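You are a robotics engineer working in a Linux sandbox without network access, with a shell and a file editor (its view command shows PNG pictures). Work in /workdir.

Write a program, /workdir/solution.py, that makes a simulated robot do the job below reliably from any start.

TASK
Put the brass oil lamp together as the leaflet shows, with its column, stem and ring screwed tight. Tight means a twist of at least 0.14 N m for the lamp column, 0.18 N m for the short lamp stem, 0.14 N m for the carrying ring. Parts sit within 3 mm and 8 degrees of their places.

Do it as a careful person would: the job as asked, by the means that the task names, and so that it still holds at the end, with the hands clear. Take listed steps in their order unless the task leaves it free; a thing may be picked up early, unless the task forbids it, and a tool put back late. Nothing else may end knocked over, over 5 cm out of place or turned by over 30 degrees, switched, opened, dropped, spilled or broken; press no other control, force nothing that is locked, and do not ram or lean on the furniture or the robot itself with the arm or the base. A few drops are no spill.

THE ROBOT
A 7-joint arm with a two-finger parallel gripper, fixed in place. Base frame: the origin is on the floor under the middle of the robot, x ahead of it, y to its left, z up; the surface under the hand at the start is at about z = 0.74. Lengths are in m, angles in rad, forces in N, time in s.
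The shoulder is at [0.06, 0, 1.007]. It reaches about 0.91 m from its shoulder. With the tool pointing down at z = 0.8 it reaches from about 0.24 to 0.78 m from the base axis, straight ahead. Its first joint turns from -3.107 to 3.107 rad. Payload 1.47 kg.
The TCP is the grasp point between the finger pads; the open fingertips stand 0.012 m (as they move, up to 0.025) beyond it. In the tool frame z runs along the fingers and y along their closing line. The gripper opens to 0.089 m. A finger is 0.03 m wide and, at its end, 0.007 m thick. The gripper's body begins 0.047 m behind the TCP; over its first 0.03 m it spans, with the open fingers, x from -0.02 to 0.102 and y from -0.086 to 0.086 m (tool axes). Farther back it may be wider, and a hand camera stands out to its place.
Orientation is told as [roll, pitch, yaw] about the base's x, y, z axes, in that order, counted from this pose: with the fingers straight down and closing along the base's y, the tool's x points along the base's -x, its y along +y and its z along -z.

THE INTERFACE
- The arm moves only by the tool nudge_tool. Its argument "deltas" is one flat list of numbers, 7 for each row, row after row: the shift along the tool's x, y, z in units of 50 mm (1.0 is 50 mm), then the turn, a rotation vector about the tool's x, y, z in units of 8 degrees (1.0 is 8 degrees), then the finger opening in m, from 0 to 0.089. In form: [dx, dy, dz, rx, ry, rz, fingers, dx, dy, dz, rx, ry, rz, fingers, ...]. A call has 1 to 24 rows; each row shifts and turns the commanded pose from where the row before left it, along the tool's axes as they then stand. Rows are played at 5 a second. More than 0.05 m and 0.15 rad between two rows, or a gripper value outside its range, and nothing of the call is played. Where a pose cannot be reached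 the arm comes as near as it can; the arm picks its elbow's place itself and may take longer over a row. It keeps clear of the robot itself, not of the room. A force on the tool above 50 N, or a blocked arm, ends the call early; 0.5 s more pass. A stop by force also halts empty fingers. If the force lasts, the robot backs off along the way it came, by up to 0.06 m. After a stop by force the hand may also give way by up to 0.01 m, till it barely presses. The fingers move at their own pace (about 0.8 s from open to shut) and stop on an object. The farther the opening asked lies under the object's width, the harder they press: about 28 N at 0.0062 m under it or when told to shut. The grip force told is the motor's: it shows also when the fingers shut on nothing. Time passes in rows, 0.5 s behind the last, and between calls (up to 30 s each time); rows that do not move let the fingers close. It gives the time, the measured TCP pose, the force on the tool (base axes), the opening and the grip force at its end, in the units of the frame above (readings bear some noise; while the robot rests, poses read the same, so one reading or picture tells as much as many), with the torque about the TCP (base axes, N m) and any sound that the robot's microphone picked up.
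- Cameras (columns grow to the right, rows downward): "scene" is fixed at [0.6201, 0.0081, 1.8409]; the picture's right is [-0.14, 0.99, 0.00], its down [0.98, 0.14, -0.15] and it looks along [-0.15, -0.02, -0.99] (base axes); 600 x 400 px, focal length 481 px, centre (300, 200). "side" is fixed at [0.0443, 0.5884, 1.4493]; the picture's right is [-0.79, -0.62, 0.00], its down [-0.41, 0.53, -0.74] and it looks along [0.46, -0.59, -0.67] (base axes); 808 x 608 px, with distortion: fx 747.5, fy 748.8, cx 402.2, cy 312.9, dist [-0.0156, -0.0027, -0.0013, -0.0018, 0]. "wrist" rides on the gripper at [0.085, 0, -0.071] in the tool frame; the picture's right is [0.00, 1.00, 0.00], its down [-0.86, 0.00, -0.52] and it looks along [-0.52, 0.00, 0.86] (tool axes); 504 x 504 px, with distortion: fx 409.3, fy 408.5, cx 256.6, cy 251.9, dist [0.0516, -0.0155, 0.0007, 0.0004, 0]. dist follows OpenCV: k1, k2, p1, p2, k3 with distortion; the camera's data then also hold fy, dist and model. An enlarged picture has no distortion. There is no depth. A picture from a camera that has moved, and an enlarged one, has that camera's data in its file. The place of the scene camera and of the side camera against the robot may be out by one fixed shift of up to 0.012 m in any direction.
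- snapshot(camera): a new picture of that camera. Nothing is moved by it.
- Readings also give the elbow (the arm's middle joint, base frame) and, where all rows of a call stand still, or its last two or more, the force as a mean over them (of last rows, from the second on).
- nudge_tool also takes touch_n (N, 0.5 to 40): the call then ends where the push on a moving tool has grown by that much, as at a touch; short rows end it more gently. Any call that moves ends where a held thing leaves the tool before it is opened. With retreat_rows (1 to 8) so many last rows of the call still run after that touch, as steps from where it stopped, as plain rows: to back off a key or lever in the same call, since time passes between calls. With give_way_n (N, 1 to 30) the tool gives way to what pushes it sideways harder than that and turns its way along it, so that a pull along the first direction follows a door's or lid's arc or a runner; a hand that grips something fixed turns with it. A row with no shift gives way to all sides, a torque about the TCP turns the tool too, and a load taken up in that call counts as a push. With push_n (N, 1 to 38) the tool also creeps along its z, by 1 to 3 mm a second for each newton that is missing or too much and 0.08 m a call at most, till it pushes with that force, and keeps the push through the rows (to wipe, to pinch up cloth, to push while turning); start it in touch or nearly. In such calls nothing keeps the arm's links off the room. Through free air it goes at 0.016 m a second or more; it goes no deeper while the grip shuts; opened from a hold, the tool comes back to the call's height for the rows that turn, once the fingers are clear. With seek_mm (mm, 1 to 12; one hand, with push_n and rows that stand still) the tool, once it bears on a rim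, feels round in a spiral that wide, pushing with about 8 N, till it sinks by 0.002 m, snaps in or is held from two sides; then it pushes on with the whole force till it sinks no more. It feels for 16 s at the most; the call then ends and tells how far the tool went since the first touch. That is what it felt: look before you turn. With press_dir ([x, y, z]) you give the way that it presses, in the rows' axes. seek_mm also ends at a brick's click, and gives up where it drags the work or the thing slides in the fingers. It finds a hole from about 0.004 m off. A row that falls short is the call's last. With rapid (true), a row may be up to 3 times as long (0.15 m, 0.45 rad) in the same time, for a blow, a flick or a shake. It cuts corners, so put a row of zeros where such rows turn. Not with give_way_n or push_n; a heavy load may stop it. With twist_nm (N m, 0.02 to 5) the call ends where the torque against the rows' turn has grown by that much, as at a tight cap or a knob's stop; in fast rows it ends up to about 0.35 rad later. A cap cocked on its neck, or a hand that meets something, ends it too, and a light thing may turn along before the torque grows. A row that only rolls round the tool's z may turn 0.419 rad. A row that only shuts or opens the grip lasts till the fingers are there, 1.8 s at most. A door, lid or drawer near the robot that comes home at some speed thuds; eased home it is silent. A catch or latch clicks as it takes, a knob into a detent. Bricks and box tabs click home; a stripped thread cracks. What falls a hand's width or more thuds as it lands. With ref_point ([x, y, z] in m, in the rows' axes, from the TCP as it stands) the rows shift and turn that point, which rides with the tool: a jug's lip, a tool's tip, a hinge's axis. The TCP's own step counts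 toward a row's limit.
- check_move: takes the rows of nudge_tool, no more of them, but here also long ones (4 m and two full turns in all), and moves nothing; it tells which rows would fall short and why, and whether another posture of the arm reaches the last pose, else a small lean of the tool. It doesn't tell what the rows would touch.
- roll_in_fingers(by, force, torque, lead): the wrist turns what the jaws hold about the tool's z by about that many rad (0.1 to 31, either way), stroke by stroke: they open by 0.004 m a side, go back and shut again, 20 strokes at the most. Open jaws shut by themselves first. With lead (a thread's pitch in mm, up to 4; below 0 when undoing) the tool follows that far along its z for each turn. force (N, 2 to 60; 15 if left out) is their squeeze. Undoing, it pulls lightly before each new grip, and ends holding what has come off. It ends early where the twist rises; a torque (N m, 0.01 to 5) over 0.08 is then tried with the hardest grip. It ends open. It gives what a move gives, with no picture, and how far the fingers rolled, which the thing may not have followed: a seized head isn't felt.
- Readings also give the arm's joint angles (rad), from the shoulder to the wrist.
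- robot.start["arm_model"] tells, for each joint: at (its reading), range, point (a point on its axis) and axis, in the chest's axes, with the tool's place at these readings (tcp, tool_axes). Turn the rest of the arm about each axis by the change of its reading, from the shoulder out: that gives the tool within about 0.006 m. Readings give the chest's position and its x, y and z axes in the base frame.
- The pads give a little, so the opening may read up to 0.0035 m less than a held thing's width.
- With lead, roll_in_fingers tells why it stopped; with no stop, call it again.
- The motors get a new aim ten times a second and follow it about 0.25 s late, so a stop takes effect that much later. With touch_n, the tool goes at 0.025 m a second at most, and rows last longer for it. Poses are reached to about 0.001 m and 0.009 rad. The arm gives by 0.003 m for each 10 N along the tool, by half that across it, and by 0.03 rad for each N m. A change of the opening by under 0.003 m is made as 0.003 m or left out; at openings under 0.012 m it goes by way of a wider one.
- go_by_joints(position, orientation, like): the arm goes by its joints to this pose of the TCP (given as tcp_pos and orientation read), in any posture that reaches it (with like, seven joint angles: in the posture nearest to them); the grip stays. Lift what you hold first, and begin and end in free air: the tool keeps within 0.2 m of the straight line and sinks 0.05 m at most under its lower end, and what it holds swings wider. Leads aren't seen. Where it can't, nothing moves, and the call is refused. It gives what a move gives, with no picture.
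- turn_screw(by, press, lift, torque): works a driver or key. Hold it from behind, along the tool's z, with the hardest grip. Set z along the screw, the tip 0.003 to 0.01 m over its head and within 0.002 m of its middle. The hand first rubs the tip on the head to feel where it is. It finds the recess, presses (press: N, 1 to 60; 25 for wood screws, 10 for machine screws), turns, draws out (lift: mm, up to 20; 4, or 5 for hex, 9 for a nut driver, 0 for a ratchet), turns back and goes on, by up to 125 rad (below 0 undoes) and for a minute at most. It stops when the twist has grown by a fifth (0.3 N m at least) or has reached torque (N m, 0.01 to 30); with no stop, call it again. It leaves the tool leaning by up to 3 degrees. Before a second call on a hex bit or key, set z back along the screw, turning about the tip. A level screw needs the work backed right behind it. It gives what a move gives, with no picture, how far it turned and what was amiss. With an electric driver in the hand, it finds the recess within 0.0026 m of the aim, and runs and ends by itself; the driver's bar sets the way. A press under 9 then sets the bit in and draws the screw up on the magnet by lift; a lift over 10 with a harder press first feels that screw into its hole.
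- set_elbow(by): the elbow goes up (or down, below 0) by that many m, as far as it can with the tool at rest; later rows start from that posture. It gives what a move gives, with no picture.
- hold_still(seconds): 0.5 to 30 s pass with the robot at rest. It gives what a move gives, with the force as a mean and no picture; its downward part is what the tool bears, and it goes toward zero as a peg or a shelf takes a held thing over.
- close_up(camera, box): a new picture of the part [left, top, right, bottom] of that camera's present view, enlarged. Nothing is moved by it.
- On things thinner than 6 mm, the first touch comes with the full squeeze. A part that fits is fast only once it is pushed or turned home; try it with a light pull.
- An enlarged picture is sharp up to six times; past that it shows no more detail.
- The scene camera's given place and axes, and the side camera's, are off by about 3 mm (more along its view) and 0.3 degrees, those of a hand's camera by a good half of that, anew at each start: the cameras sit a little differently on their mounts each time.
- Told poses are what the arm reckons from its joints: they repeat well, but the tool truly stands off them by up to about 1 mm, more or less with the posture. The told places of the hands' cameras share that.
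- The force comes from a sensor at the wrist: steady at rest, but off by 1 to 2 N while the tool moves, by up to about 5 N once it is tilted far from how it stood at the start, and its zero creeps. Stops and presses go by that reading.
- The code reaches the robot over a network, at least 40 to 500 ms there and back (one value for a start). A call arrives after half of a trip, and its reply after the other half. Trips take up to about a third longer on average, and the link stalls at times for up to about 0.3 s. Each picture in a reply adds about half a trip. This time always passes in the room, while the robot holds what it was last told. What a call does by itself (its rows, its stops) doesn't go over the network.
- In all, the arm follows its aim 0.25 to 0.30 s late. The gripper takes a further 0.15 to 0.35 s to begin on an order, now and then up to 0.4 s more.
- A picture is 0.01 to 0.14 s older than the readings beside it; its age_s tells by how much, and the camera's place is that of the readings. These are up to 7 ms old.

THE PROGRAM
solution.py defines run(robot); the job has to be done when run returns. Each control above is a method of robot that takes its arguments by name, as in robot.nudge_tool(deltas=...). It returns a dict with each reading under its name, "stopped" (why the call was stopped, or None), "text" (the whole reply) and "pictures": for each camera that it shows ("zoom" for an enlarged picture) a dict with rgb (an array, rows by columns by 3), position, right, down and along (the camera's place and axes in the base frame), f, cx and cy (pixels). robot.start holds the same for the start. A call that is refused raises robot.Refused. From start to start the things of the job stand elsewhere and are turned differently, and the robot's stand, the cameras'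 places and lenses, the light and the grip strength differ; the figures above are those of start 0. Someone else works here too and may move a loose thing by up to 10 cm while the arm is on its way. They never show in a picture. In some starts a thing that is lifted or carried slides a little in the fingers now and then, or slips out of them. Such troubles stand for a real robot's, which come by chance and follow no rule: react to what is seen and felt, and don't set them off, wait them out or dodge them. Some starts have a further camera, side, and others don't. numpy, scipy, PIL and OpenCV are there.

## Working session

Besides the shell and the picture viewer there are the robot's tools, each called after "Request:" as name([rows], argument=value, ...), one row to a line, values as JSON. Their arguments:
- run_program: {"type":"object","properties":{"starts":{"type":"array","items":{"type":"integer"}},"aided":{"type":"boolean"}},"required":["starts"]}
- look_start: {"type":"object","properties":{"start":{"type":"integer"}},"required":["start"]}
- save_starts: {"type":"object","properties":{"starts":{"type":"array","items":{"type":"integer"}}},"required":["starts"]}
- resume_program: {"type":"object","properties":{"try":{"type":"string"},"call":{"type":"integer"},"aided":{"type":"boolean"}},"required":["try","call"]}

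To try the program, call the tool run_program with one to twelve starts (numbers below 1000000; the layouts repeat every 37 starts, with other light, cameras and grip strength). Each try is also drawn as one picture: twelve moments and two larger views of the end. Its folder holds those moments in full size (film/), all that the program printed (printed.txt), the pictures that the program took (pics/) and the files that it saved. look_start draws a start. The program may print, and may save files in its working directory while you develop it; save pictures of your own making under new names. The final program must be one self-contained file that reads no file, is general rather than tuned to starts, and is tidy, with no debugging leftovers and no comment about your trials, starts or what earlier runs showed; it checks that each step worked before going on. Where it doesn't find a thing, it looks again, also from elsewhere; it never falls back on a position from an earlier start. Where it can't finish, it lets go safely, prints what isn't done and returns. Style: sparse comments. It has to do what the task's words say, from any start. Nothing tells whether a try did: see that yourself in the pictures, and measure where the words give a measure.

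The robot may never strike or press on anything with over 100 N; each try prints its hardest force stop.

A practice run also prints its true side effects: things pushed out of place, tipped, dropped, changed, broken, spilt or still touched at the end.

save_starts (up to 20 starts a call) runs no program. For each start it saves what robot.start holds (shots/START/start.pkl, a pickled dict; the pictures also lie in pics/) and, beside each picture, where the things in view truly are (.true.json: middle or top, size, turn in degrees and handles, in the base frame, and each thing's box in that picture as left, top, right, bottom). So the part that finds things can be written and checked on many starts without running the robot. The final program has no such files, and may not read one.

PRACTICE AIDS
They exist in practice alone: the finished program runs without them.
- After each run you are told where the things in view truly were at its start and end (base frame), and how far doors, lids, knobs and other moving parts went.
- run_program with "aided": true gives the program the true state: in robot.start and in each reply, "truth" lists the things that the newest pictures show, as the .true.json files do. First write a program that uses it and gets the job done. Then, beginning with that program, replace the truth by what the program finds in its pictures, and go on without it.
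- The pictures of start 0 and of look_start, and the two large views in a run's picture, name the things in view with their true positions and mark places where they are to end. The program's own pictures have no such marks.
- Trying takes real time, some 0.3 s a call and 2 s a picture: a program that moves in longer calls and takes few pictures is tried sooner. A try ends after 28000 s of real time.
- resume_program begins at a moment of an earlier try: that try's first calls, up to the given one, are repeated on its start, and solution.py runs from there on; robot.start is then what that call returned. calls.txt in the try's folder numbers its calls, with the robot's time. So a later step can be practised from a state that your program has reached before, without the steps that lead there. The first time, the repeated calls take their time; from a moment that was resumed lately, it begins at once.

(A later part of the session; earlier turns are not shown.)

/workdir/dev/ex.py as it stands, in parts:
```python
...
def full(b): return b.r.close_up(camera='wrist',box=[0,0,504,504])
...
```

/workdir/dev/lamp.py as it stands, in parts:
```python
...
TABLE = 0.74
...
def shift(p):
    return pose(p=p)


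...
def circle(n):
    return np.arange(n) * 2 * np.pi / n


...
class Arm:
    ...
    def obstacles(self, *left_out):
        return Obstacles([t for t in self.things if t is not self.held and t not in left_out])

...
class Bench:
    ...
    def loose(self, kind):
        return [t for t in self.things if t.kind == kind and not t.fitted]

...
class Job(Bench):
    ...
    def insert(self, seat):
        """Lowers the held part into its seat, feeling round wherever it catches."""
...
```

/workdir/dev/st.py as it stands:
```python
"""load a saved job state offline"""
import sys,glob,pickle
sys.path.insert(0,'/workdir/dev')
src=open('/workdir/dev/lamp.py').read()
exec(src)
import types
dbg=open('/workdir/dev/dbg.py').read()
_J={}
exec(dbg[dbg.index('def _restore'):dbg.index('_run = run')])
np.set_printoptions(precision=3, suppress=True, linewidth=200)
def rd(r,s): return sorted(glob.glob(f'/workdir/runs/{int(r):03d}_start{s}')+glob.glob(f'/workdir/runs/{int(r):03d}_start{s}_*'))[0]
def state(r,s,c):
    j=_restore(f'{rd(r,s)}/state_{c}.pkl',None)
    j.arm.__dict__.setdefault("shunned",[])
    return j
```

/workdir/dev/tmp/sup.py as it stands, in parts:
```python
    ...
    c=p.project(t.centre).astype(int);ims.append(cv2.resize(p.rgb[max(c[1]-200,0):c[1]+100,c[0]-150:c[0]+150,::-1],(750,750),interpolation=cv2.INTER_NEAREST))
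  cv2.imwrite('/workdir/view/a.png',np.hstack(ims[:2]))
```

View /workdir/runs/063_start75/film.png

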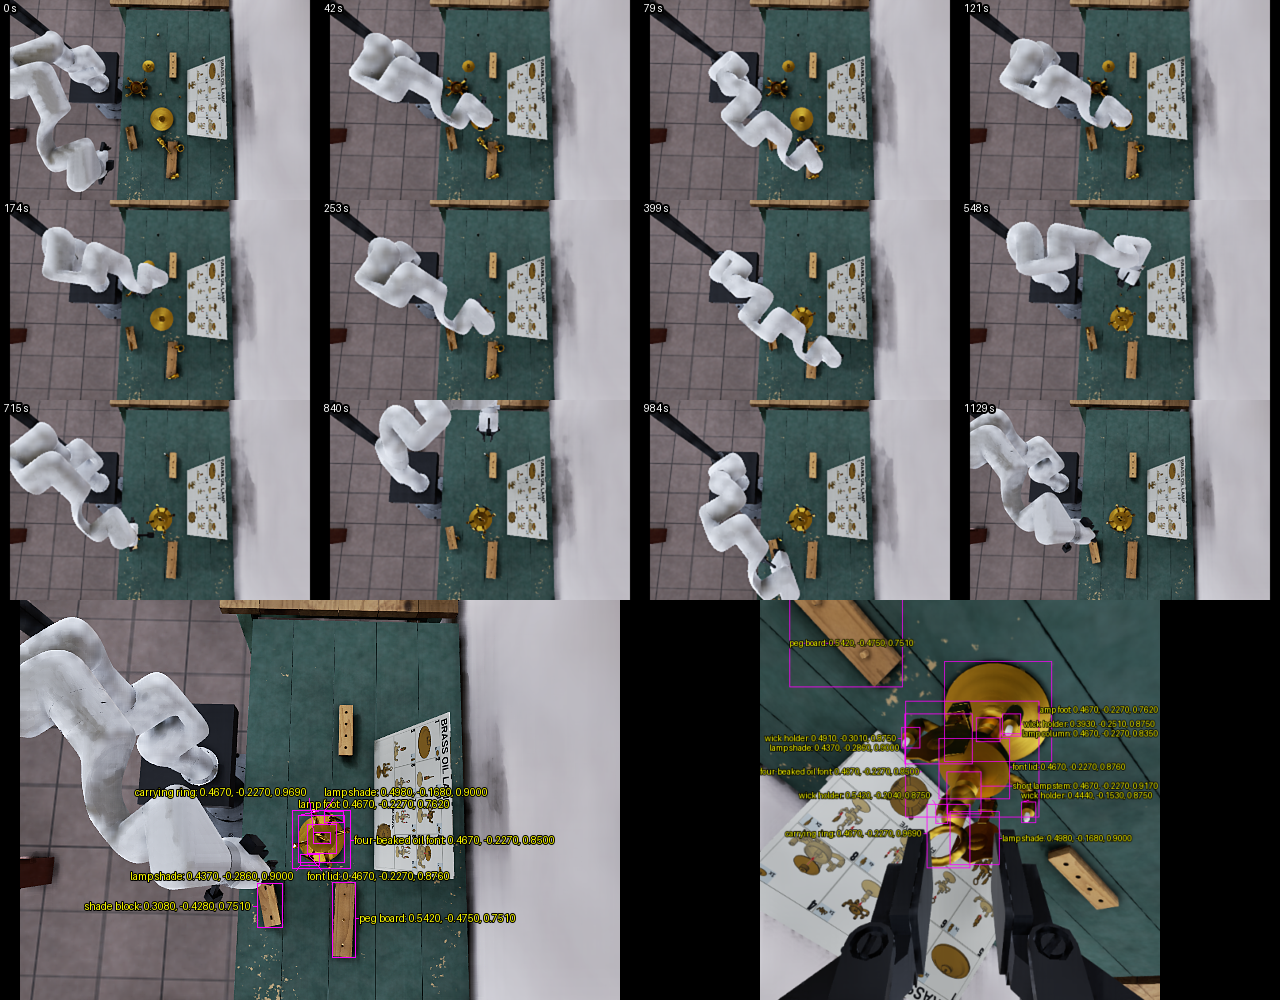

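```bash
cd /workdir; sed -n 1,349p src/a_geom.py; grep -a "SEEK" runs/0[56]*/trace.txt | cut -c1-150
```

```text
"""Assembles the brass oil lamp: finds the parts, fits them in the leaflet's order and screws them tight."""
import contextlib
import itertools

import cv2
import numpy as np
from scipy.optimize import linear_sum_assignment
from scipy.spatial import ConvexHull, cKDTree
from scipy.spatial.transform import Rotation

MM = 0.001
DEG = np.pi / 180
TABLE = 0.74
X, Y, Z = np.eye(3)
DOWN = np.diag([-1.0, 1.0, -1.0, 1.0])
inverse = np.linalg.inv


class Setback(Exception):
    """A step did not work."""


class Missing(Setback):
    """A part is nowhere on the table."""


# ---------------------------------------------------------------- poses

def unit(v):
    v = np.asarray(v, float)
    return v / (np.linalg.norm(v, axis=-1, keepdims=True) + 1e-12)


def pose(R=np.eye(3), p=(0, 0, 0)):
    T = np.eye(4)
    T[:3, :3], T[:3, 3] = R, p
    return T


def shift(p):
    return pose(p=p)


def turn(v):
    return pose(cv2.Rodrigues(np.asarray(v, float))[0])


def rotvec(T):
    return Rotation.from_matrix(T[..., :3, :3]).as_rotvec()


def apply(T, points):
    return np.asarray(points) @ T[:3, :3].T + T[:3, 3]


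def frame(z, x_hint, p):
    z = unit(z)
    x = unit(x_hint - np.dot(x_hint, z) * z)
    return pose(np.c_[x, np.cross(z, x), z], p)


def about(point, motion):
    return shift(point) @ motion @ shift(-np.asarray(point))


def heading(v):
    return np.arctan2(v[1], v[0])


def level(angle):
    return np.array([np.cos(angle), np.sin(angle), 0.0])


def slanted(lean, angle):
    """The direction that leans so far from straight down, toward this heading."""
    return np.sin(lean) * level(angle) - np.cos(lean) * Z


def swung(a, b):
    """The least turn that takes direction a to b."""
    axis = np.cross(a, b)
    return turn(unit(axis) * np.arctan2(np.linalg.norm(axis), a @ b))


def wrap(angle, period=2 * np.pi):
    return (angle + period / 2) % period - period / 2


def circle(n):
    return np.arange(n) * 2 * np.pi / n


# ---------------------------------------------------------------- shapes

class Shape:
    """Convex pieces for masks, rays and clearance, and edge samples for fitting. Built in mm."""

    def __init__(self, colour='brass', step=1.0, grain=3.0):
        self.colour, self.step, self.grain = colour, step, grain
        self.pieces, self.samples = [], []

    def edge(self, at, points, tangent, face_a, face_b, sharp):
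        R = at[:3, :3].T
        vectors = [np.broadcast_to(v, points.shape) @ R for v in (tangent, face_a, face_b)]
        self.samples.append(np.c_[apply(at, points) * MM, np.hstack(vectors), np.full(len(points), sharp)])

    def stations(self, a, b):
        n = max(1, int(np.linalg.norm(b - a) / self.step))
        return a + (np.arange(n)[:, None] + 0.5) / n * (b - a)

    def lathe(self, profile, at=np.eye(4), creases=True, solid=True):
        """A body of revolution; the profile (r, z) runs with the solid on its left."""
        def swept(v, angles):
            return np.c_[v[0] * np.cos(angles), v[0] * np.sin(angles), np.full(len(angles), v[1])]

        profile = np.array(profile, float)
        runs = unit(np.diff(profile, axis=0))
        faces = runs[:, ::-1] * [1, -1]
        for i, (a, b) in enumerate(zip(profile, profile[1:])):
            if i:
                angles = circle(int(2 * np.pi * a[0] / self.step) + 4)
                bend = np.arcsin(np.clip(runs[i] @ -faces[i - 1], -1, 1))
                sharp = np.sign(bend) * (1 + (creases and abs(bend) > 0.6))
                self.edge(at, swept(a, angles), swept((1, 0), angles + np.pi / 2),
                          swept(faces[i - 1], angles), swept(faces[i], angles), sharp)
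            if b[1] != a[1]:
                angles, half = circle(48), np.pi / 48
                for p in self.stations(a, b):
                    self.edge(at, swept(p, angles), swept(runs[i], angles),
                              swept(faces[i], angles - half), swept(faces[i], angles + half), 1)
            if solid and b[1] > a[1]:
                angles = circle(12 if max(a[0], b[0]) < 10 else 24)
                self.pieces.append(apply(at, np.r_[swept(a, angles), swept(b, angles)]) * MM)
        return self

    def rod(self, a, b, radius):
        a, b = np.array(a, float), np.array(b, float)
        at = frame(b - a, unit([1, 2, 3]), a)
        return self.lathe([(radius, 0), (radius, np.linalg.norm(b - a))], at)

    def prism(self, outline, low, high, at=np.eye(4), hole=False):
        """An outline (x, y), counter-clockwise, drawn out along z; a hole only has its top rim."""
        corners = np.c_[outline, np.zeros(len(outline))]
        runs = unit(np.roll(corners, -1, 0) - corners)
        faces = np.cross(runs, Z) * (-1 if hole else 1)
        for i, a in enumerate(corners):
            along = self.stations(a, corners[(i + 1) % len(corners)])
            self.edge(at, along + high * Z, runs[i], faces[i], Z, 2)
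            if not hole:
                self.edge(at, along + low * Z, runs[i], faces[i], -Z, 2)
                self.edge(at, self.stations(a + low * Z, a + high * Z), Z, faces[i - 1], faces[i], 2)
        if not hole:
            self.pieces.append(apply(at, np.r_[corners + low * Z, corners + high * Z]) * MM)
        return self

    def box(self, xs, ys, zs, at=np.eye(4), hole=False):
        return self.prism([(xs[0], ys[0]), (xs[1], ys[0]), (xs[1], ys[1]), (xs[0], ys[1])], *zs, at, hole)

    def done(self):
        hulls = [ConvexHull(piece) for piece in self.pieces]
        planes = [np.unique(hull.equations.round(6), axis=0) for hull in hulls]
        self.planes = np.vstack(planes)
        self.firsts = np.cumsum([0] + [len(p) for p in planes[:-1]])
        self.corners = np.vstack(self.pieces)
        self.centre = (self.corners.min(0) + self.corners.max(0)) / 2
        self.radius = np.linalg.norm(self.corners - self.centre, axis=1).max()
        self.samples = np.vstack(self.samples)
        self.samples = np.random.default_rng(0).permutation(self.samples[self.depth(self.samples[:, :3]) < 0.2 * MM])
        points = [self.corners]
        for a, b, c in np.vstack([hull.points[hull.simplices] for hull in hulls]):
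            n = int(max(map(np.linalg.norm, (b - a, c - a, c - b))) / (self.grain * MM)) + 1
            i, j = np.tril_indices(n + 1)
            points.append(a + np.outer(i - j, b - a) / n + np.outer(j, c - a) / n)
        points = np.vstack(points)
        points = points[np.unique(np.round(points / (self.grain * MM)), axis=0, return_index=True)[1]]
        self.points = points[self.depth(points) < 1.0 * MM]
        return self

    def depth(self, points):
        """How deep points lie inside the shape."""
        gaps = points @ self.planes[:, :3].T + self.planes[:, 3]
        return -np.maximum.reduceat(gaps, self.firsts, axis=1).min(1)

    def hides(self, points, eye):
        gaps = points @ self.planes[:, :3].T + self.planes[:, 3] + 0.15 * MM
        slopes = (eye - points) @ self.planes[:, :3].T + 1e-12
        crossings = -gaps / slopes
        enter = np.maximum.reduceat(np.where(slopes < 0, crossings, 0), self.firsts, axis=1)
        leave = np.minimum.reduceat(np.where(slopes > 0, crossings, 1), self.firsts, axis=1)
        return (np.maximum(enter, 0) < np.minimum(leave, 1)).any(1)

    def outline(self, eye):
        """Edge samples facing the eye: points, normals across the line of sight, and which are silhouette."""
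        s = self.samples
        sight = eye - s[:, :3]
        a, b = (sight * s[:, 6:9]).sum(1) > 0, (sight * s[:, 9:12]).sum(1) > 0
        rim = (a != b) & (s[:, 12] > 0)
        keep = rim | (a & b & (abs(s[:, 12]) == 2))
        s, sight, rim = s[keep], unit(sight[keep]), rim[keep]
        across = np.cross(s[:, 3:6], sight)
        keep = np.linalg.norm(across, axis=1) > 0.35
        across = unit(across) * np.sign((across * (s[:, 6:9] + s[:, 9:12])).sum(1))[:, None]
        return s[keep, :3], across[keep], rim[keep]


UPRIGHT = turn(90 * DEG * X)
CUPS = [shift(78 * MM * level(angle)) for angle in circle(4) + 45 * DEG]
SLOTS = [turn(angle * Z) @ shift(66 * MM * X) @ turn(90 * DEG * Z) for angle in circle(2)]


def font_shape():
    s = Shape().lathe([(0, 0), (14, 0), (27, 5), (37, 14.5), (40, 21), (40, 34.3), (36.9, 34.3), (36.9, 30)])
    s.lathe([(8, 12), (8, 34.3), (4.4, 34.3), (4.4, 30)])
    for cup in CUPS:
        u = unit(cup[:3, 3])
        s.rod(34 * u + 12.5 * Z, 58 * u + 9.5 * Z, 6).rod(58 * u + 9.5 * Z, 78 * u + 14 * Z, 6)
        s.lathe([(5.8, 15.3), (8.5, 21.5), (8.5, 36.3), (5.4, 36.3), (5.4, 30)], shift(78 * u))
    for at in (np.eye(4), turn(np.pi * Z)):
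        s.box((38, 60), (-4, 4), (19, 22), at).box((60.1, 71.9), (-9.4, 9.4), (15, 36.2), at)
        s.box((63, 69), (-6.5, 6.5), (15, 36.2), at, hole=True)
    s.done()
    reach = np.linalg.norm(s.points[:, :2], axis=1)
    s.points[(reach > 8.1 * MM) & (reach < 36 * MM) & (s.points[:, 2] > 24 * MM), 2] = 24 * MM  # room in the bowl
    return s


def ring_shape():
    s = Shape().lathe([(4.3, 3), (4.3, 0), (10.9, 0), (10.9, 15), (6.8, 20), (0, 20)])
    at = shift(42 * Z) @ UPRIGHT
    section = [(19.8 + 3.8 * np.cos(a), 3.8 * np.sin(a)) for a in np.arange(18) * np.pi / 8]
    s.lathe(section, at, creases=False, solid=False)
    for angle in circle(24):
        ends = [r * level(angle + side) + z * Z for side in (0, np.pi / 12) for r, z in section[:16:2]]
        s.pieces.append(apply(at, ends) * MM)
    return s.done()


def shade_shape():
    half = [(6.4, 30.5), (19, 39), (27, 54), (28, 86), (14, 87)]
    s = Shape(grain=2.0).box((-5.6, 5.6), (-2.7, 2.7), (0, 36))
    return s.prism(half + [(0, 95)] + [(-x, z) for x, z in half[::-1]], -0.9, 0.9, UPRIGHT).done()


def block_shape(length, width, height, pegs=()):
    s = Shape('wood', 4.0, 5.0).box((-length / 2, length / 2), (-width / 2, width / 2), (0, height))
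    for x in pegs:
        s.rod((x, 0, height), (x, 0, 23), 3.5)
    return s.done()


def leaflet_shape():
    """Its origin is the middle of its front edge, and x points behind it."""
    s = Shape('paper', 10.0, 10.0).box((0, 3), (-210, 210), (0, 297), turn(27 * DEG * Y) @ shift(1.5 * Z))
    return s.box((10, 193), (-210, 210), (0, 3)).done()


SHAPES = {
    'foot': Shape(step=2.0, grain=5.0).lathe(
        [(0, 0), (74, 0), (74, 5.1), (50, 14), (26, 22), (18, 25.4), (18, 32.1), (3.9, 32.1), (3.9, 43), (2.9, 44),
         (0, 44)]).done(),
    'column': Shape().lathe(
        [(4.3, 3), (4.3, 0), (14.8, 0), (14.8, 15), (10.6, 18), (16.3, 26), (17.3, 32), (13.8, 42), (9.8, 50),
         (15.9, 55), (15.9, 60), (3.8, 60), (3.8, 124.6), (2.8, 125.6), (0, 125.6)]).done(),
    'font': font_shape(),
    'lid': Shape().lathe(
        [(0, 0), (36, 0), (41, 1.5), (41, 2.4), (12, 8.3), (12, 19.3), (11, 20.3), (4.4, 20.3), (4.4, 17)]).done(),
    'stem': Shape().lathe(
        [(4.3, 3), (4.3, 0), (12.35, 0), (12.35, 15), (8.8, 18), (13.35, 26), (11.8, 33), (7.8, 42), (10.9, 46),
         (10.9, 50.1), (3.7, 50.1), (3.7, 61), (2.7, 62), (0, 62)]).done(),
    'ring': ring_shape(),
    'wick holder': Shape('small brass', 0.6, 2.0).lathe(
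        [(0, 0), (2.9, 0), (3.9, 1), (3.9, 12), (7.5, 12), (7.5, 24), (3.2, 26.3), (3.2, 35), (2.3, 37),
         (0, 37)]).done(),
    'shade': shade_shape(),
    'shade block': block_shape(140, 50, 22),
    'peg board': block_shape(220, 60, 12, (-75, 0, 75)),
    'wick block': block_shape(170, 44, 19),
    'leaflet': leaflet_shape(),
}
ROUND = ('foot', 'column', 'lid', 'stem', 'wick holder')


class Thing:
    def __init__(self, kind, T):
        self.kind, self.shape, self.T = kind, SHAPES[kind], T
        self.fitted = self.tight = self.checked = False

    @property
    def centre(self):
        return apply(self.T, self.shape.centre)

    @property
    def points(self):
        return apply(self.T, self.shape.points)

    @property
    def upright(self):
        return self.T[2, 2] > 0.95

    @property
    def flat(self):
        return self.kind == 'shade' and abs(self.T[2, 1]) > 0.99 and self.centre[2] < TABLE + 4 * MM

    @property
    def aloft(self):
        return self.centre[2] > TABLE + 0.08


# ---------------------------------------------------------------- the hand's shape

def fingertip(width):
    """How far the fingertips stand beyond the TCP at this opening."""
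    return np.interp(width / MM, [0, 15, 30, 50, 70, 89], [24, 25, 24.5, 22.5, 18.5, 12]) * MM


def hand_boxes(width):
    """The hand as boxes (x, y and z limits) in the tool frame; the first four are the fingers."""
    h, t = width / MM / 2, fingertip(width) / MM
    finger = [(-15, 15, h, h + 7, t - 40, t), (-9, 9, h, h + 13, t - 45, t - 9),
              (-14, 14, h + 2, h + 18, t - 60, t - 40), (-8, 8, h, h + 32, t - 75, t - 55),
              (-8, 8, h, h + 52, t - 100, t - 64)]
    boxes = [box for a, b, c, d, e, f in finger for box in ((a, b, c, d, e, f), (a, b, -d, -c, e, f))]
    boxes += [(-27, 27, -52, 52, -90, -46), (-40, 40, -53, 53, -180, -80), (-59, -30, -20, 20, -121, -78),
              (71, 111, -16, 16, -102, -61), (30, 82, -12, 12, -132, -83), (-44, 44, -56, 44, -290, -180)]
    return np.array(boxes, float).reshape(-1, 3, 2) * MM


BOX_CORNERS = np.array(list(itertools.product((0, 1), repeat=3)))


def box_corners(boxes):
    return boxes[:, np.arange(3), BOX_CORNERS]


def box_distance(boxes, points, limit=0.03):
    """The least distance of any point from any box, up to a limit; below zero inside one."""
    points = np.ascontiguousarray(points.T)
    for group in (boxes[:10], boxes[10:]):
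        if len(group):
            inside = (points > group[..., 0].min(0)[:, None] - limit) & (points < group[..., 1].max(0)[:, None] + limit)
            near = points[:, inside[0] & inside[1] & inside[2]]
            out = np.array([np.maximum(group[:, k, :1] - near[k], near[k] - group[:, k, 1:]) for k in range(3)])
            most = out.max(0)
            close = most < limit
            distances = np.linalg.norm(np.maximum(out[:, close], 0), axis=0) + np.minimum(most[close], 0)
            limit = distances.min(initial=limit)
    return limit


runs/050_start15/trace.txt: 797.9 c443 SEEK 9.152 -0.2464 [-0.801 -0.178 -0.246] stopped in row 2: it sank and bears again, or is held from two sides;
runs/058_start38/trace.txt: 525.4 c294 SEEK 8.351 0.2098 [ 0.884 -0.176  0.21 ] stopped in row 2: it sank and bears again, or is held from two sides; 
runs/058_start38/trace.txt: 859.0 c496 SEEK 15.93 -0.06648 [-0.299 -2.107 -0.066] stopped in row 2: it sank and bears again, or is held from two sides
runs/058_start40/trace.txt: 150.0 c80 SEEK 8.015 -0.2125 [-0.481  1.339 -0.212] stopped in row 2: it sank and bears again, or is held from two sides; 
runs/058_start40/trace.txt: 301.2 c147 SEEK 53.82 -0.2839 [-0.576 -0.062 -0.284] stopped in row 2: it sank and bears again, or is held from two sides;
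runs/058_start40/trace.txt: 352.3 c175 SEEK 18.95 -0.3619 [-0.887 -0.614 -0.362] stopped in row 2: it sank and bears again, or is held from two sides;
runs/058_start41/trace.txt: 231.5 c124 SEEK 53.95 -0.04402 [ 0.748  0.765 -0.044] stopped in row 2: it sank and bears again, or is held from two sides
runs/058_start41/trace.txt: 320.7 c180 SEEK 8.628 1.164 [-2.29   1.801  1.164] stopped in row 2: it sank and bears again, or is held from two sides; t
runs/058_start41/trace.txt: 506.4 c272 SEEK 6.866 -0.9528 [-0.64  -0.064 -0.953] None 
runs/058_start42/trace.txt: 164.4 c100 SEEK 8.212 -0.8673 [-1.904 -1.611 -0.867] None 
runs/058_start42/trace.txt: 283.1 c172 SEEK 52.9 -0.9985 [ 0.108  0.122 -0.999] stopped in row 2: it sank and bears again, or is held from two sides; 
runs/058_start47/trace.txt: 241.7 c147 SEEK 53.54 -0.6634 [ 0.336 -0.406 -0.663] stopped in row 2: it sank and bears again, or is held from two sides;
runs/058_start47/trace.txt: 282.2 c176 SEEK 19.74 -0.6628 [ 0.55  -0.565 -0.663] stopped in row 2: it sank and bears again, or is held from two sides;
runs/058_start47/trace.txt: 325.1 c205 SEEK 7.244 -0.3795 [ 0.356  0.025 -0.379] stopped in row 2: it sank and bears again, or is held from two sides;
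runs/058_start47/trace.txt: 660.8 c410 SEEK 8.685 -0.9258 [-0.309 -0.776 -0.926] stopped in row 2: it sank and bears again, or is held from two sides;
runs/058_start48/trace.txt: 350.8 c186 SEEK 8.473 0.235 [1.483 0.713 0.235] stopped in row 2: it sank and bears again, or is held from two sides; the 
runs/060_start43/trace.txt: 576.5 c367 SEEK 53.53 -0.5687 [ 0.392  0.215 -0.569] stopped in row 2: it sank and bears again, or is held from two sides;
runs/060_start43/trace.txt: 610.8 c394 SEEK 31.22 19.72 [-0.613 -0.048 19.723] stopped in row 2: it sank and bears again, or is held from two sides; t
runs/060_start43/trace.txt: 676.0 c438 SEEK 7.897 -0.2524 [ 0.049 -0.473 -0.252] stopped in row 2: it sank and bears again, or is held from two sides;
runs/060_start45/trace.txt: 288.2 c176 SEEK 9.715 1.3 [-1.327 -1.034  1.3  ] stopped in row 2: it sank and bears again, or is held from two sides; the
runs/060_start53/trace.txt: 268.4 c174 SEEK 31.51 -0.1811 [-0.284 -0.358 -0.181] stopped in row 2: it sank and bears again, or is held from two sides;
runs/060_start53/trace.txt: 309.0 c204 SEEK 7.795 -0.2478 [ 0.836 -0.351 -0.248] stopped in row 2: it sank and bears again, or is held from two sides;
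runs/060_start55/trace.txt: 184.8 c121 SEEK 67.09 1.291 [-0.162  1.16   1.291] stopped in row 2: it sank and bears again, or is held from two sides; t
runs/060_start55/trace.txt: 267.9 c181 SEEK 6.966 0.05328 [-0.599  0.317  0.053] stopped in row 2: it sank and bears again, or is held from two sides;
runs/060_start77/trace.txt: 290.0 c148 SEEK 52.18 -0.6195 [-0.744  0.226 -0.619] None 
runs/060_start77/trace.txt: 396.5 c204 SEEK 7.092 -0.4414 [-0.222  0.033 -0.441] None 
runs/060_start85/trace.txt: 275.4 c184 SEEK 30.32 -0.7766 [ 0.004  0.021 -0.777] stopped in row 2: it sank and bears again, or is held from two sides;
runs/060_start85/trace.txt: 313.7 c214 SEEK 9.054 -0.2812 [ 0.303  0.621 -0.281] stopped in row 2: it sank and bears again, or is held from two sides;
runs/061_start20/trace.txt: 382.9 c229 SEEK 8.538 0.8472 [-0.656 -0.767  0.847] stopped in row 2: it sank and bears again, or is held from two sides; 
runs/061_start21/trace.txt: 129.9 c80 SEEK 2.519 0.1432 [-2.821 -4.012  0.143] None 
runs/061_start21/trace.txt: 347.1 c217 SEEK 53.23 -1.773 [ 0.789  0.045 -1.773] None 
runs/061_start22/trace.txt: 364.0 c245 SEEK 19.25 -0.7514 [ 0.019  0.259 -0.751] stopped in row 2: it sank and bears again, or is held from two sides;
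runs/061_start22/trace.txt: 405.2 c277 SEEK 7.431 -0.8528 [ 1.242 -0.565 -0.853] stopped in row 2: it sank and bears again, or is held from two sides;
runs/061_start23/trace.txt: 287.0 c182 SEEK 31.2 19.9 [ 0.298  0.126 19.904] stopped in row 2: it sank and bears again, or is held from two sides; the
runs/061_start23/trace.txt: 297.7 c184 SEEK 19 -0.9873 [-0.347 -0.674 -0.987] stopped in row 2: it sank and bears again, or is held from two sides; th
runs/061_start24/trace.txt: 244.3 c146 SEEK 54.04 -0.1798 [-0.212  0.643 -0.18 ] stopped in row 2: it sank and bears again, or is held from two sides;
runs/061_start24/trace.txt: 288.9 c175 SEEK 20.05 -0.4401 [ 0.138 -0.06  -0.44 ] stopped in row 2: it sank and bears again, or is held from two sides;
runs/061_start25/trace.txt: 235.9 c147 SEEK 53.83 -0.3643 [-0.055  1.315 -0.364] stopped in row 2: it sank and bears again, or is held from two sides;
runs/061_start25/trace.txt: 276.3 c176 SEEK 18.97 -0.02371 [-0.403 -0.257 -0.024] stopped in row 2: it sank and bears again, or is held from two sides
runs/061_start25/trace.txt: 318.7 c205 SEEK 9.682 1.292 [ 0.342 -0.115  1.292] stopped in row 2: it sank and bears again, or is held from two sides; t
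runs/062_start20/trace.txt: 250.7 c148 SEEK 19.37 -0.63 [ 0.296  0.135 -0.63 ] stopped in row 2: it sank and bears again, or is held from two sides; t
runs/062_start22/trace.txt:  99.2 c59 SEEK 8.043 -0.2239 [-1.859  1.132 -0.224] stopped in row 2: it sank and bears again, or is held from two sides; 
runs/062_start22/trace.txt: 222.0 c125 SEEK 52.23 -1.622 [-1.16   0.614 -1.622] stopped in row 2: it sank and bears again, or is held from two sides; 
runs/062_start22/trace.txt: 397.2 c250 SEEK 7.84 -0.5452 [ 1.164 -0.656 -0.545] stopped in row 2: it sank and bears again, or is held from two sides; 
runs/062_start22/trace.txt: 540.5 c331 SEEK 6.537 -2.58 [-4.015  1.953 -2.58 ] stopped in row 2: it sank and bears again, or is held from two sides; t
runs/062_start22/trace.txt: 759.9 c477 SEEK 7.642 -1.257 [ 0.248 -1.485 -1.257] stopped in row 2: it sank and bears again, or is held from two sides; 
runs/062_start22/trace.txt: 824.1 c524 SEEK 9.69 -0.5122 [-1.299 -4.555 -0.512] stopped in row 2: it sank and bears again, or is held from two sides; 
runs/062_start44/trace.txt: 277.6 c141 SEEK 53.18 -0.5192 [-0.491 -0.323 -0.519] stopped in row 2: it sank and bears again, or is held from two sides;
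runs/062_start44/trace.txt: 333.1 c174 SEEK 19.05 -0.6443 [-0.647  0.967 -0.644] stopped in row 2: it sank and bears again, or is held from two sides;
runs/062_start44/trace.txt: 817.6 c459 SEEK 8.885 -0.01393 [ 1.407 -2.15  -0.014] stopped in row 2: it sank and bears again, or is held from two sides
runs/062_start48/trace.txt: 291.2 c144 SEEK 53.53 -0.4687 [-0.001 -0.981 -0.469] stopped in row 2: it sank and bears again, or is held from two sides;
runs/062_start48/trace.txt: 340.4 c173 SEEK 19.75 -0.3483 [ 0.458  0.434 -0.348] stopped in row 2: it sank and bears again, or is held from two sides;
runs/062_start59/trace.txt: 123.7 c59 SEEK 8.281 0.1755 [ 0.319 -0.18   0.175] stopped in row 2: it sank and bears again, or is held from two sides; t
runs/062_start59/trace.txt: 256.9 c123 SEEK 53.19 -0.8337 [-0.775  0.255 -0.834] stopped in row 2: it sank and bears again, or is held from two sides;
runs/062_start59/trace.txt: 361.0 c185 SEEK 7.433 -0.3138 [ 0.298 -0.338 -0.314] stopped in row 2: it sank and bears again, or is held from two sides;
runs/062_start59/trace.txt: 526.8 c266 SEEK 7.749 -0.4808 [ 0.141  0.038 -0.481] stopped in row 2: it sank and bears again, or is held from two sides;
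runs/062_start59/trace.txt: 693.1 c349 SEEK 9.184 -0.509 [-0.887 -0.992 -0.509] stopped in row 2: it sank and bears again, or is held from two sides; 
runs/062_start59/trace.txt: 742.9 c377 SEEK 10.21 0.2013 [-0.781 -1.454  0.201] stopped in row 2: it sank and bears again, or is held from two sides; 
runs/063_start57/trace.txt: 309.3 c168 SEEK 19.98 0.06291 [ 0.766 -1.09   0.063] stopped in row 2: it sank and bears again, or is held from two sides;
runs/063_start57/trace.txt: 419.8 c229 SEEK 7.309 0.06863 [-0.285  0.224  0.069] stopped in row 2: it sank and bears again, or is held from two sides;
runs/063_start58/trace.txt: 229.2 c141 SEEK 53.61 -0.391 [ 0.798  0.153 -0.391] stopped in row 2: it sank and bears again, or is held from two sides; 
runs/063_start58/trace.txt: 264.4 c169 SEEK 19.86 -0.1256 [-0.505  0.281 -0.126] stopped in row 2: it sank and bears again, or is held from two sides;
runs/063_start58/trace.txt: 323.6 c201 SEEK 6.372 -0.6883 [-0.047  0.144 -0.688] None 
runs/063_start58/trace.txt: 646.7 c418 SEEK 8.506 -0.68 [-0.465 -0.231 -0.68 ] stopped in row 2: it sank and bears again, or is held from two sides; t
runs/063_start60/trace.txt: 312.9 c166 SEEK 19.57 -0.3275 [ 0.499  0.429 -0.328] stopped in row 2: it sank and bears again, or is held from two sides;
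runs/063_start60/trace.txt: 799.7 c431 SEEK 9.293 0.2178 [-5.026  1.317  0.218] stopped in row 2: it sank and bears again, or is held from two sides; 
runs/063_start62/trace.txt: 225.7 c127 SEEK 54 -0.3017 [ 0.585  0.958 -0.302] None 
runs/063_start62/trace.txt: 267.6 c155 SEEK 20.12 0.02652 [ 0.849 -0.338  0.027] stopped in row 2: it sank and bears again, or is held from two sides;
runs/063_start62/trace.txt: 320.7 c184 SEEK 7.899 0.08571 [-0.12  -0.365  0.086] None 
runs/063_start62/trace.txt: 745.1 c474 SEEK 14.59 0.3954 [0.826 2.245 0.395] None 
runs/063_start74/trace.txt: 214.1 c117 SEEK 65.32 -0.7763 [-1.237 -1.191 -0.776] stopped in row 2: it sank and bears again, or is held from two sides;
runs/063_start74/trace.txt: 255.0 c145 SEEK 31.58 19.57 [-1.816 -1.339 19.568] stopped in row 2: it sank and bears again, or is held from two sides; t
runs/063_start74/trace.txt: 262.9 c147 SEEK 19.57 -0.2282 [-1.248 -0.813 -0.228] stopped in row 2: it sank and bears again, or is held from two sides;
runs/063_start74/trace.txt: 574.9 c323 SEEK 9.419 0.217 [ 0.534 -0.798  0.217] stopped in row 2: it sank and bears again, or is held from two sides; t
runs/063_start74/trace.txt: 721.2 c413 SEEK 9.577 -0.8304 [ 0.282 -4.384 -0.83 ] None 
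runs/063_start75/trace.txt: 240.3 c153 SEEK 19.7 19.1 [ 0.475 -1.023 19.101] stopped in row 2: it sank and bears again, or is held from two sides; the
runs/063_start75/trace.txt: 260.2 c165 SEEK 19.72 -0.3706 [-0.099 -0.502 -0.371] stopped in row 2: it sank and bears again, or is held from two sides;
runs/063_start75/trace.txt: 698.0 c454 SEEK 9.87 -1.117 [ 1.006  1.946 -1.117] stopped in row 2: it sank and bears again, or is held from two sides; t
runs/063_start76/trace.txt: 249.3 c155 SEEK 19.84 -0.2648 [ 0.506 -1.184 -0.265] stopped in row 2: it sank and bears again, or is held from two sides;
runs/063_start76/trace.txt: 409.7 c256 SEEK 8.063 -0.4597 [-1.228  0.214 -0.46 ] stopped in row 2: it sank and bears again, or is held from two sides;
runs/063_start78/trace.txt: 311.6 c174 SEEK 53.96 -0.2339 [ 0.984 -0.173 -0.234] stopped in row 2: it sank and bears again, or is held from two sides;
runs/063_start78/trace.txt: 797.6 c489 SEEK 8.526 0.4202 [-0.21  -5.211  0.42 ] stopped in row 2: it sank and bears again, or is held from two sides; 
runs/063_start79/trace.txt: 561.0 c317 SEEK 20.41 0.4058 [-0.519  1.653  0.406] stopped in row 2: it sank and bears again, or is held from two sides; 
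runs/063_start79/trace.txt: 602.5 c346 SEEK 9.325 0.6408 [ 0.472 -1.513  0.641] stopped in row 2: it sank and bears again, or is held from two sides; 
runs/063_start83/trace.txt: 269.4 c119 SEEK 52.94 -0.8519 [-0.052 -0.165 -0.852] None 
runs/063_start83/trace.txt: 322.2 c147 SEEK 20.23 0.2281 [-0.199 -1.192  0.228] stopped in row 2: it sank and bears again, or is held from two sides; 
runs/063_start83/trace.txt: 390.9 c177 SEEK 6.435 -1.024 [-0.495 -1.283 -1.024] None 
runs/063_start83/trace.txt: 555.8 c246 SEEK 7.71 -0.9254 [-0.263 -0.687 -0.925] None 
```

```bash
cd /workdir; awk '$1>640&&$1<712' runs/063_start75/trace.txt | grep -a "track\|turned\|SEEK\|sink" | cut -c1-160; for s in 60:799 74:721 78:797; do echo == $s; awk -v t=${s#*:} '$1>t-25&&$1<t+12' runs/063_start${s%:*}/trace.txt | grep -a "track\|turned\|SEEK\|sink\|hold\|target" | cut -c1-170; done; cd dev; cat > tmp/i4.py <<'E'
import sys; sys.path.insert(0,'/workdir/dev')
from st import *
import st
st.trace=lambda *a,**k: print(*a)
j=state(63,79,40)
foot=j.loose('foot')[0]; foot.T=shift([0.636,0.379,TABLE])
im=np.full((800,800,3),255,np.uint8)
P=lambda p:(int(600-p[1]*700),int(750-p[0]*700))
room=j.arm.obstacles(foot).tree.query(j.places)[0]-foot.shape.radius
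out=np.linalg.norm((j.places-j.arm.chain.shoulder)[:,:2],axis=1)
m=j.margins-foot.shape.radius
for p,r,mm,o in zip(j.places,room,m,out):
    c=(200,200,200) if mm<0.012 else (150,150,255) if r<0.012 else (0,180,0) if o<0.608 else (0,200,200) if o<0.635 else (255,150,0)
    cv2.circle(im,P(p),3,c,-1)
for t in j.things:
    for p in t.points: cv2.circle(im,P(p),1,(0,0,0),-1)
    cv2.putText(im,t.kind,P(t.centre),0,0.45,(0,0,255),1)
cv2.imwrite('/workdir/view/a.png',im)
print(foot.shape.radius)
ok=(out<0.608)
i=np.argsort(-np.minimum(room,m)[ok])[:5]; print(j.places[ok][i],room[ok][i],m[ok][i],out[ok][i])
E
python3 tmp/i4.py
```

```text
 644.0 c420 sink False -0.09649 [-1.2  0.4  1.7] [-0.01 -0.07  0.  ] 
 650.9 c427 track 0.8995 [-0.158 -0.325  0.   ] 
 650.9 c427 font turned 0.8533 0.09136 0 
 650.9 c427 ring turned 0.9302 0.2958 0 
 686.2 c453 sink True 9.87 [-0.7  0.2 -0.9] [-0.03 -0.1   0.  ] 
 698.0 c454 SEEK 9.87 -1.117 [ 1.006  1.946 -1.117] stopped in row 2: it sank and bears again, or is held from two sides; the commanded pose is now the measured
 706.5 c462 track 0.8348 [-7.424 -1.33  -0.   ] 
 706.5 c462 font turned 0.7986 -6.106 0 
 706.5 c462 ring turned 0.8642 -6.002 0 
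== 60:799
 779.0 c424 hold wick holder 0.9405 0.9405 [ 0.01  -0.025 -0.036] [-0.041 -0.058  0.008] 0.0147 #57
 781.6 c427 hold wick holder 0.9417 0.9417 [ 0.09   0.017 -0.112] [-0.065 -0.05   0.011] 0.0147 #58
 781.6 c427 target 0.8837 [ 0.33  -0.255 -0.11 ] [ 0.076 -0.31   0.048] [ 0.447  0.431  0.023  1.581 -0.002  1.311  0.07 ] #59
 787.9 c430 sink True 9.293 [ 0.  -0.4  0.4] [ 0.02  0.04 -0.03] 
 799.7 c431 SEEK 9.293 0.2178 [-5.026  1.317  0.218] stopped in row 2: it sank and bears again, or is held from two sides; the commanded pose is now the measured one 
 808.7 c439 track 0.8464 [-0.845  1.056 -0.   ] 
 808.7 c439 font turned 0.8401 3.118 0 
 808.7 c439 ring turned 0.9494 1.115 0 
 808.7 c439 sits wick holder 0.9737 [-0.379  0.295 -0.11 ] [0.108 0.612 0.001] #60
== 74:721
 696.7 c409 hold wick holder 0.9309 0.9309 [-0.16   0.035  0.202] [-0.062  0.212 -0.008] 0.0148 #63
 696.7 c409 target 0.738 [-0.638 -1.717 -0.127] [ 0.069 -0.013 -0.175] [-0.314 -0.307  0.016  2.499  0.009  0.963 -1.525] #64
 702.6 c412 sink True 9.577 [-1.7 -2.2  0.5] [ 0.    0.05 -0.01] 
 721.2 c413 SEEK 9.577 -0.8304 [ 0.282 -4.384 -0.83 ] None 
 730.3 c421 track 0.6248 [-2.27  -0.864 -0.   ] 
 730.3 c421 font turned 0.8402 2.8 0 
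 730.3 c421 ring turned 0.9336 2.228 0 
 730.3 c421 sits wick holder 0.9602 [ 1.325  0.65  -1.363] [-0.346 -0.486  0.003] #65
== 78:797
 774.5 c477 hold wick holder 0.974 0.974 [-0.508 -0.066  0.171] [-0.156 -0.189  0.001] 0.0147 #73
 781.5 c482 hold wick holder 0.9674 0.9674 [-0.194 -0.022  0.209] [0.022 0.018 0.   ] 0.0147 #74
 783.8 c485 hold wick holder 0.9365 0.9365 [-0.134  0.002  0.159] [0.023 0.141 0.   ] 0.0147 #75
 783.8 c485 target 0.9748 [ 1.049  0.531 -0.231] [ 0.355  0.038 -0.079] [ 0.454 -0.045  0.016  2.243  0.005  0.951 -0.281] #76
 789.2 c488 sink True 8.526 [-0.6 -0.8 -0.7] [ 0.05 -0.04  0.01] 
 797.6 c489 SEEK 8.526 0.4202 [-0.21  -5.211  0.42 ] stopped in row 2: it sank and bears again, or is held from two sides; the commanded pose is now the measured one 
 807.5 c498 track 0.8934 [ 0.224  0.435 -0.   ] 
 807.5 c498 font turned 0.8612 4.075 0 
 807.5 c498 ring turned 0.9709 4.412 0 
 807.5 c498 sits wick holder 0.9822 [-1.486 -0.444 -0.222] [-0.194 -0.118 -0.005] #77
0.07720103626247514
[[0.491 0.21  0.752]
 [0.52  0.386 0.752]
 [0.498 0.195 0.752]
 [0.484 0.225 0.752]
 [0.508 0.376 0.752]] [ 0.006  0.004 -0.002 -0.003 -0.004] [ 0.006  0.145 -0.     0.01   0.13 ] [0.48  0.6   0.48  0.48  0.585]
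```

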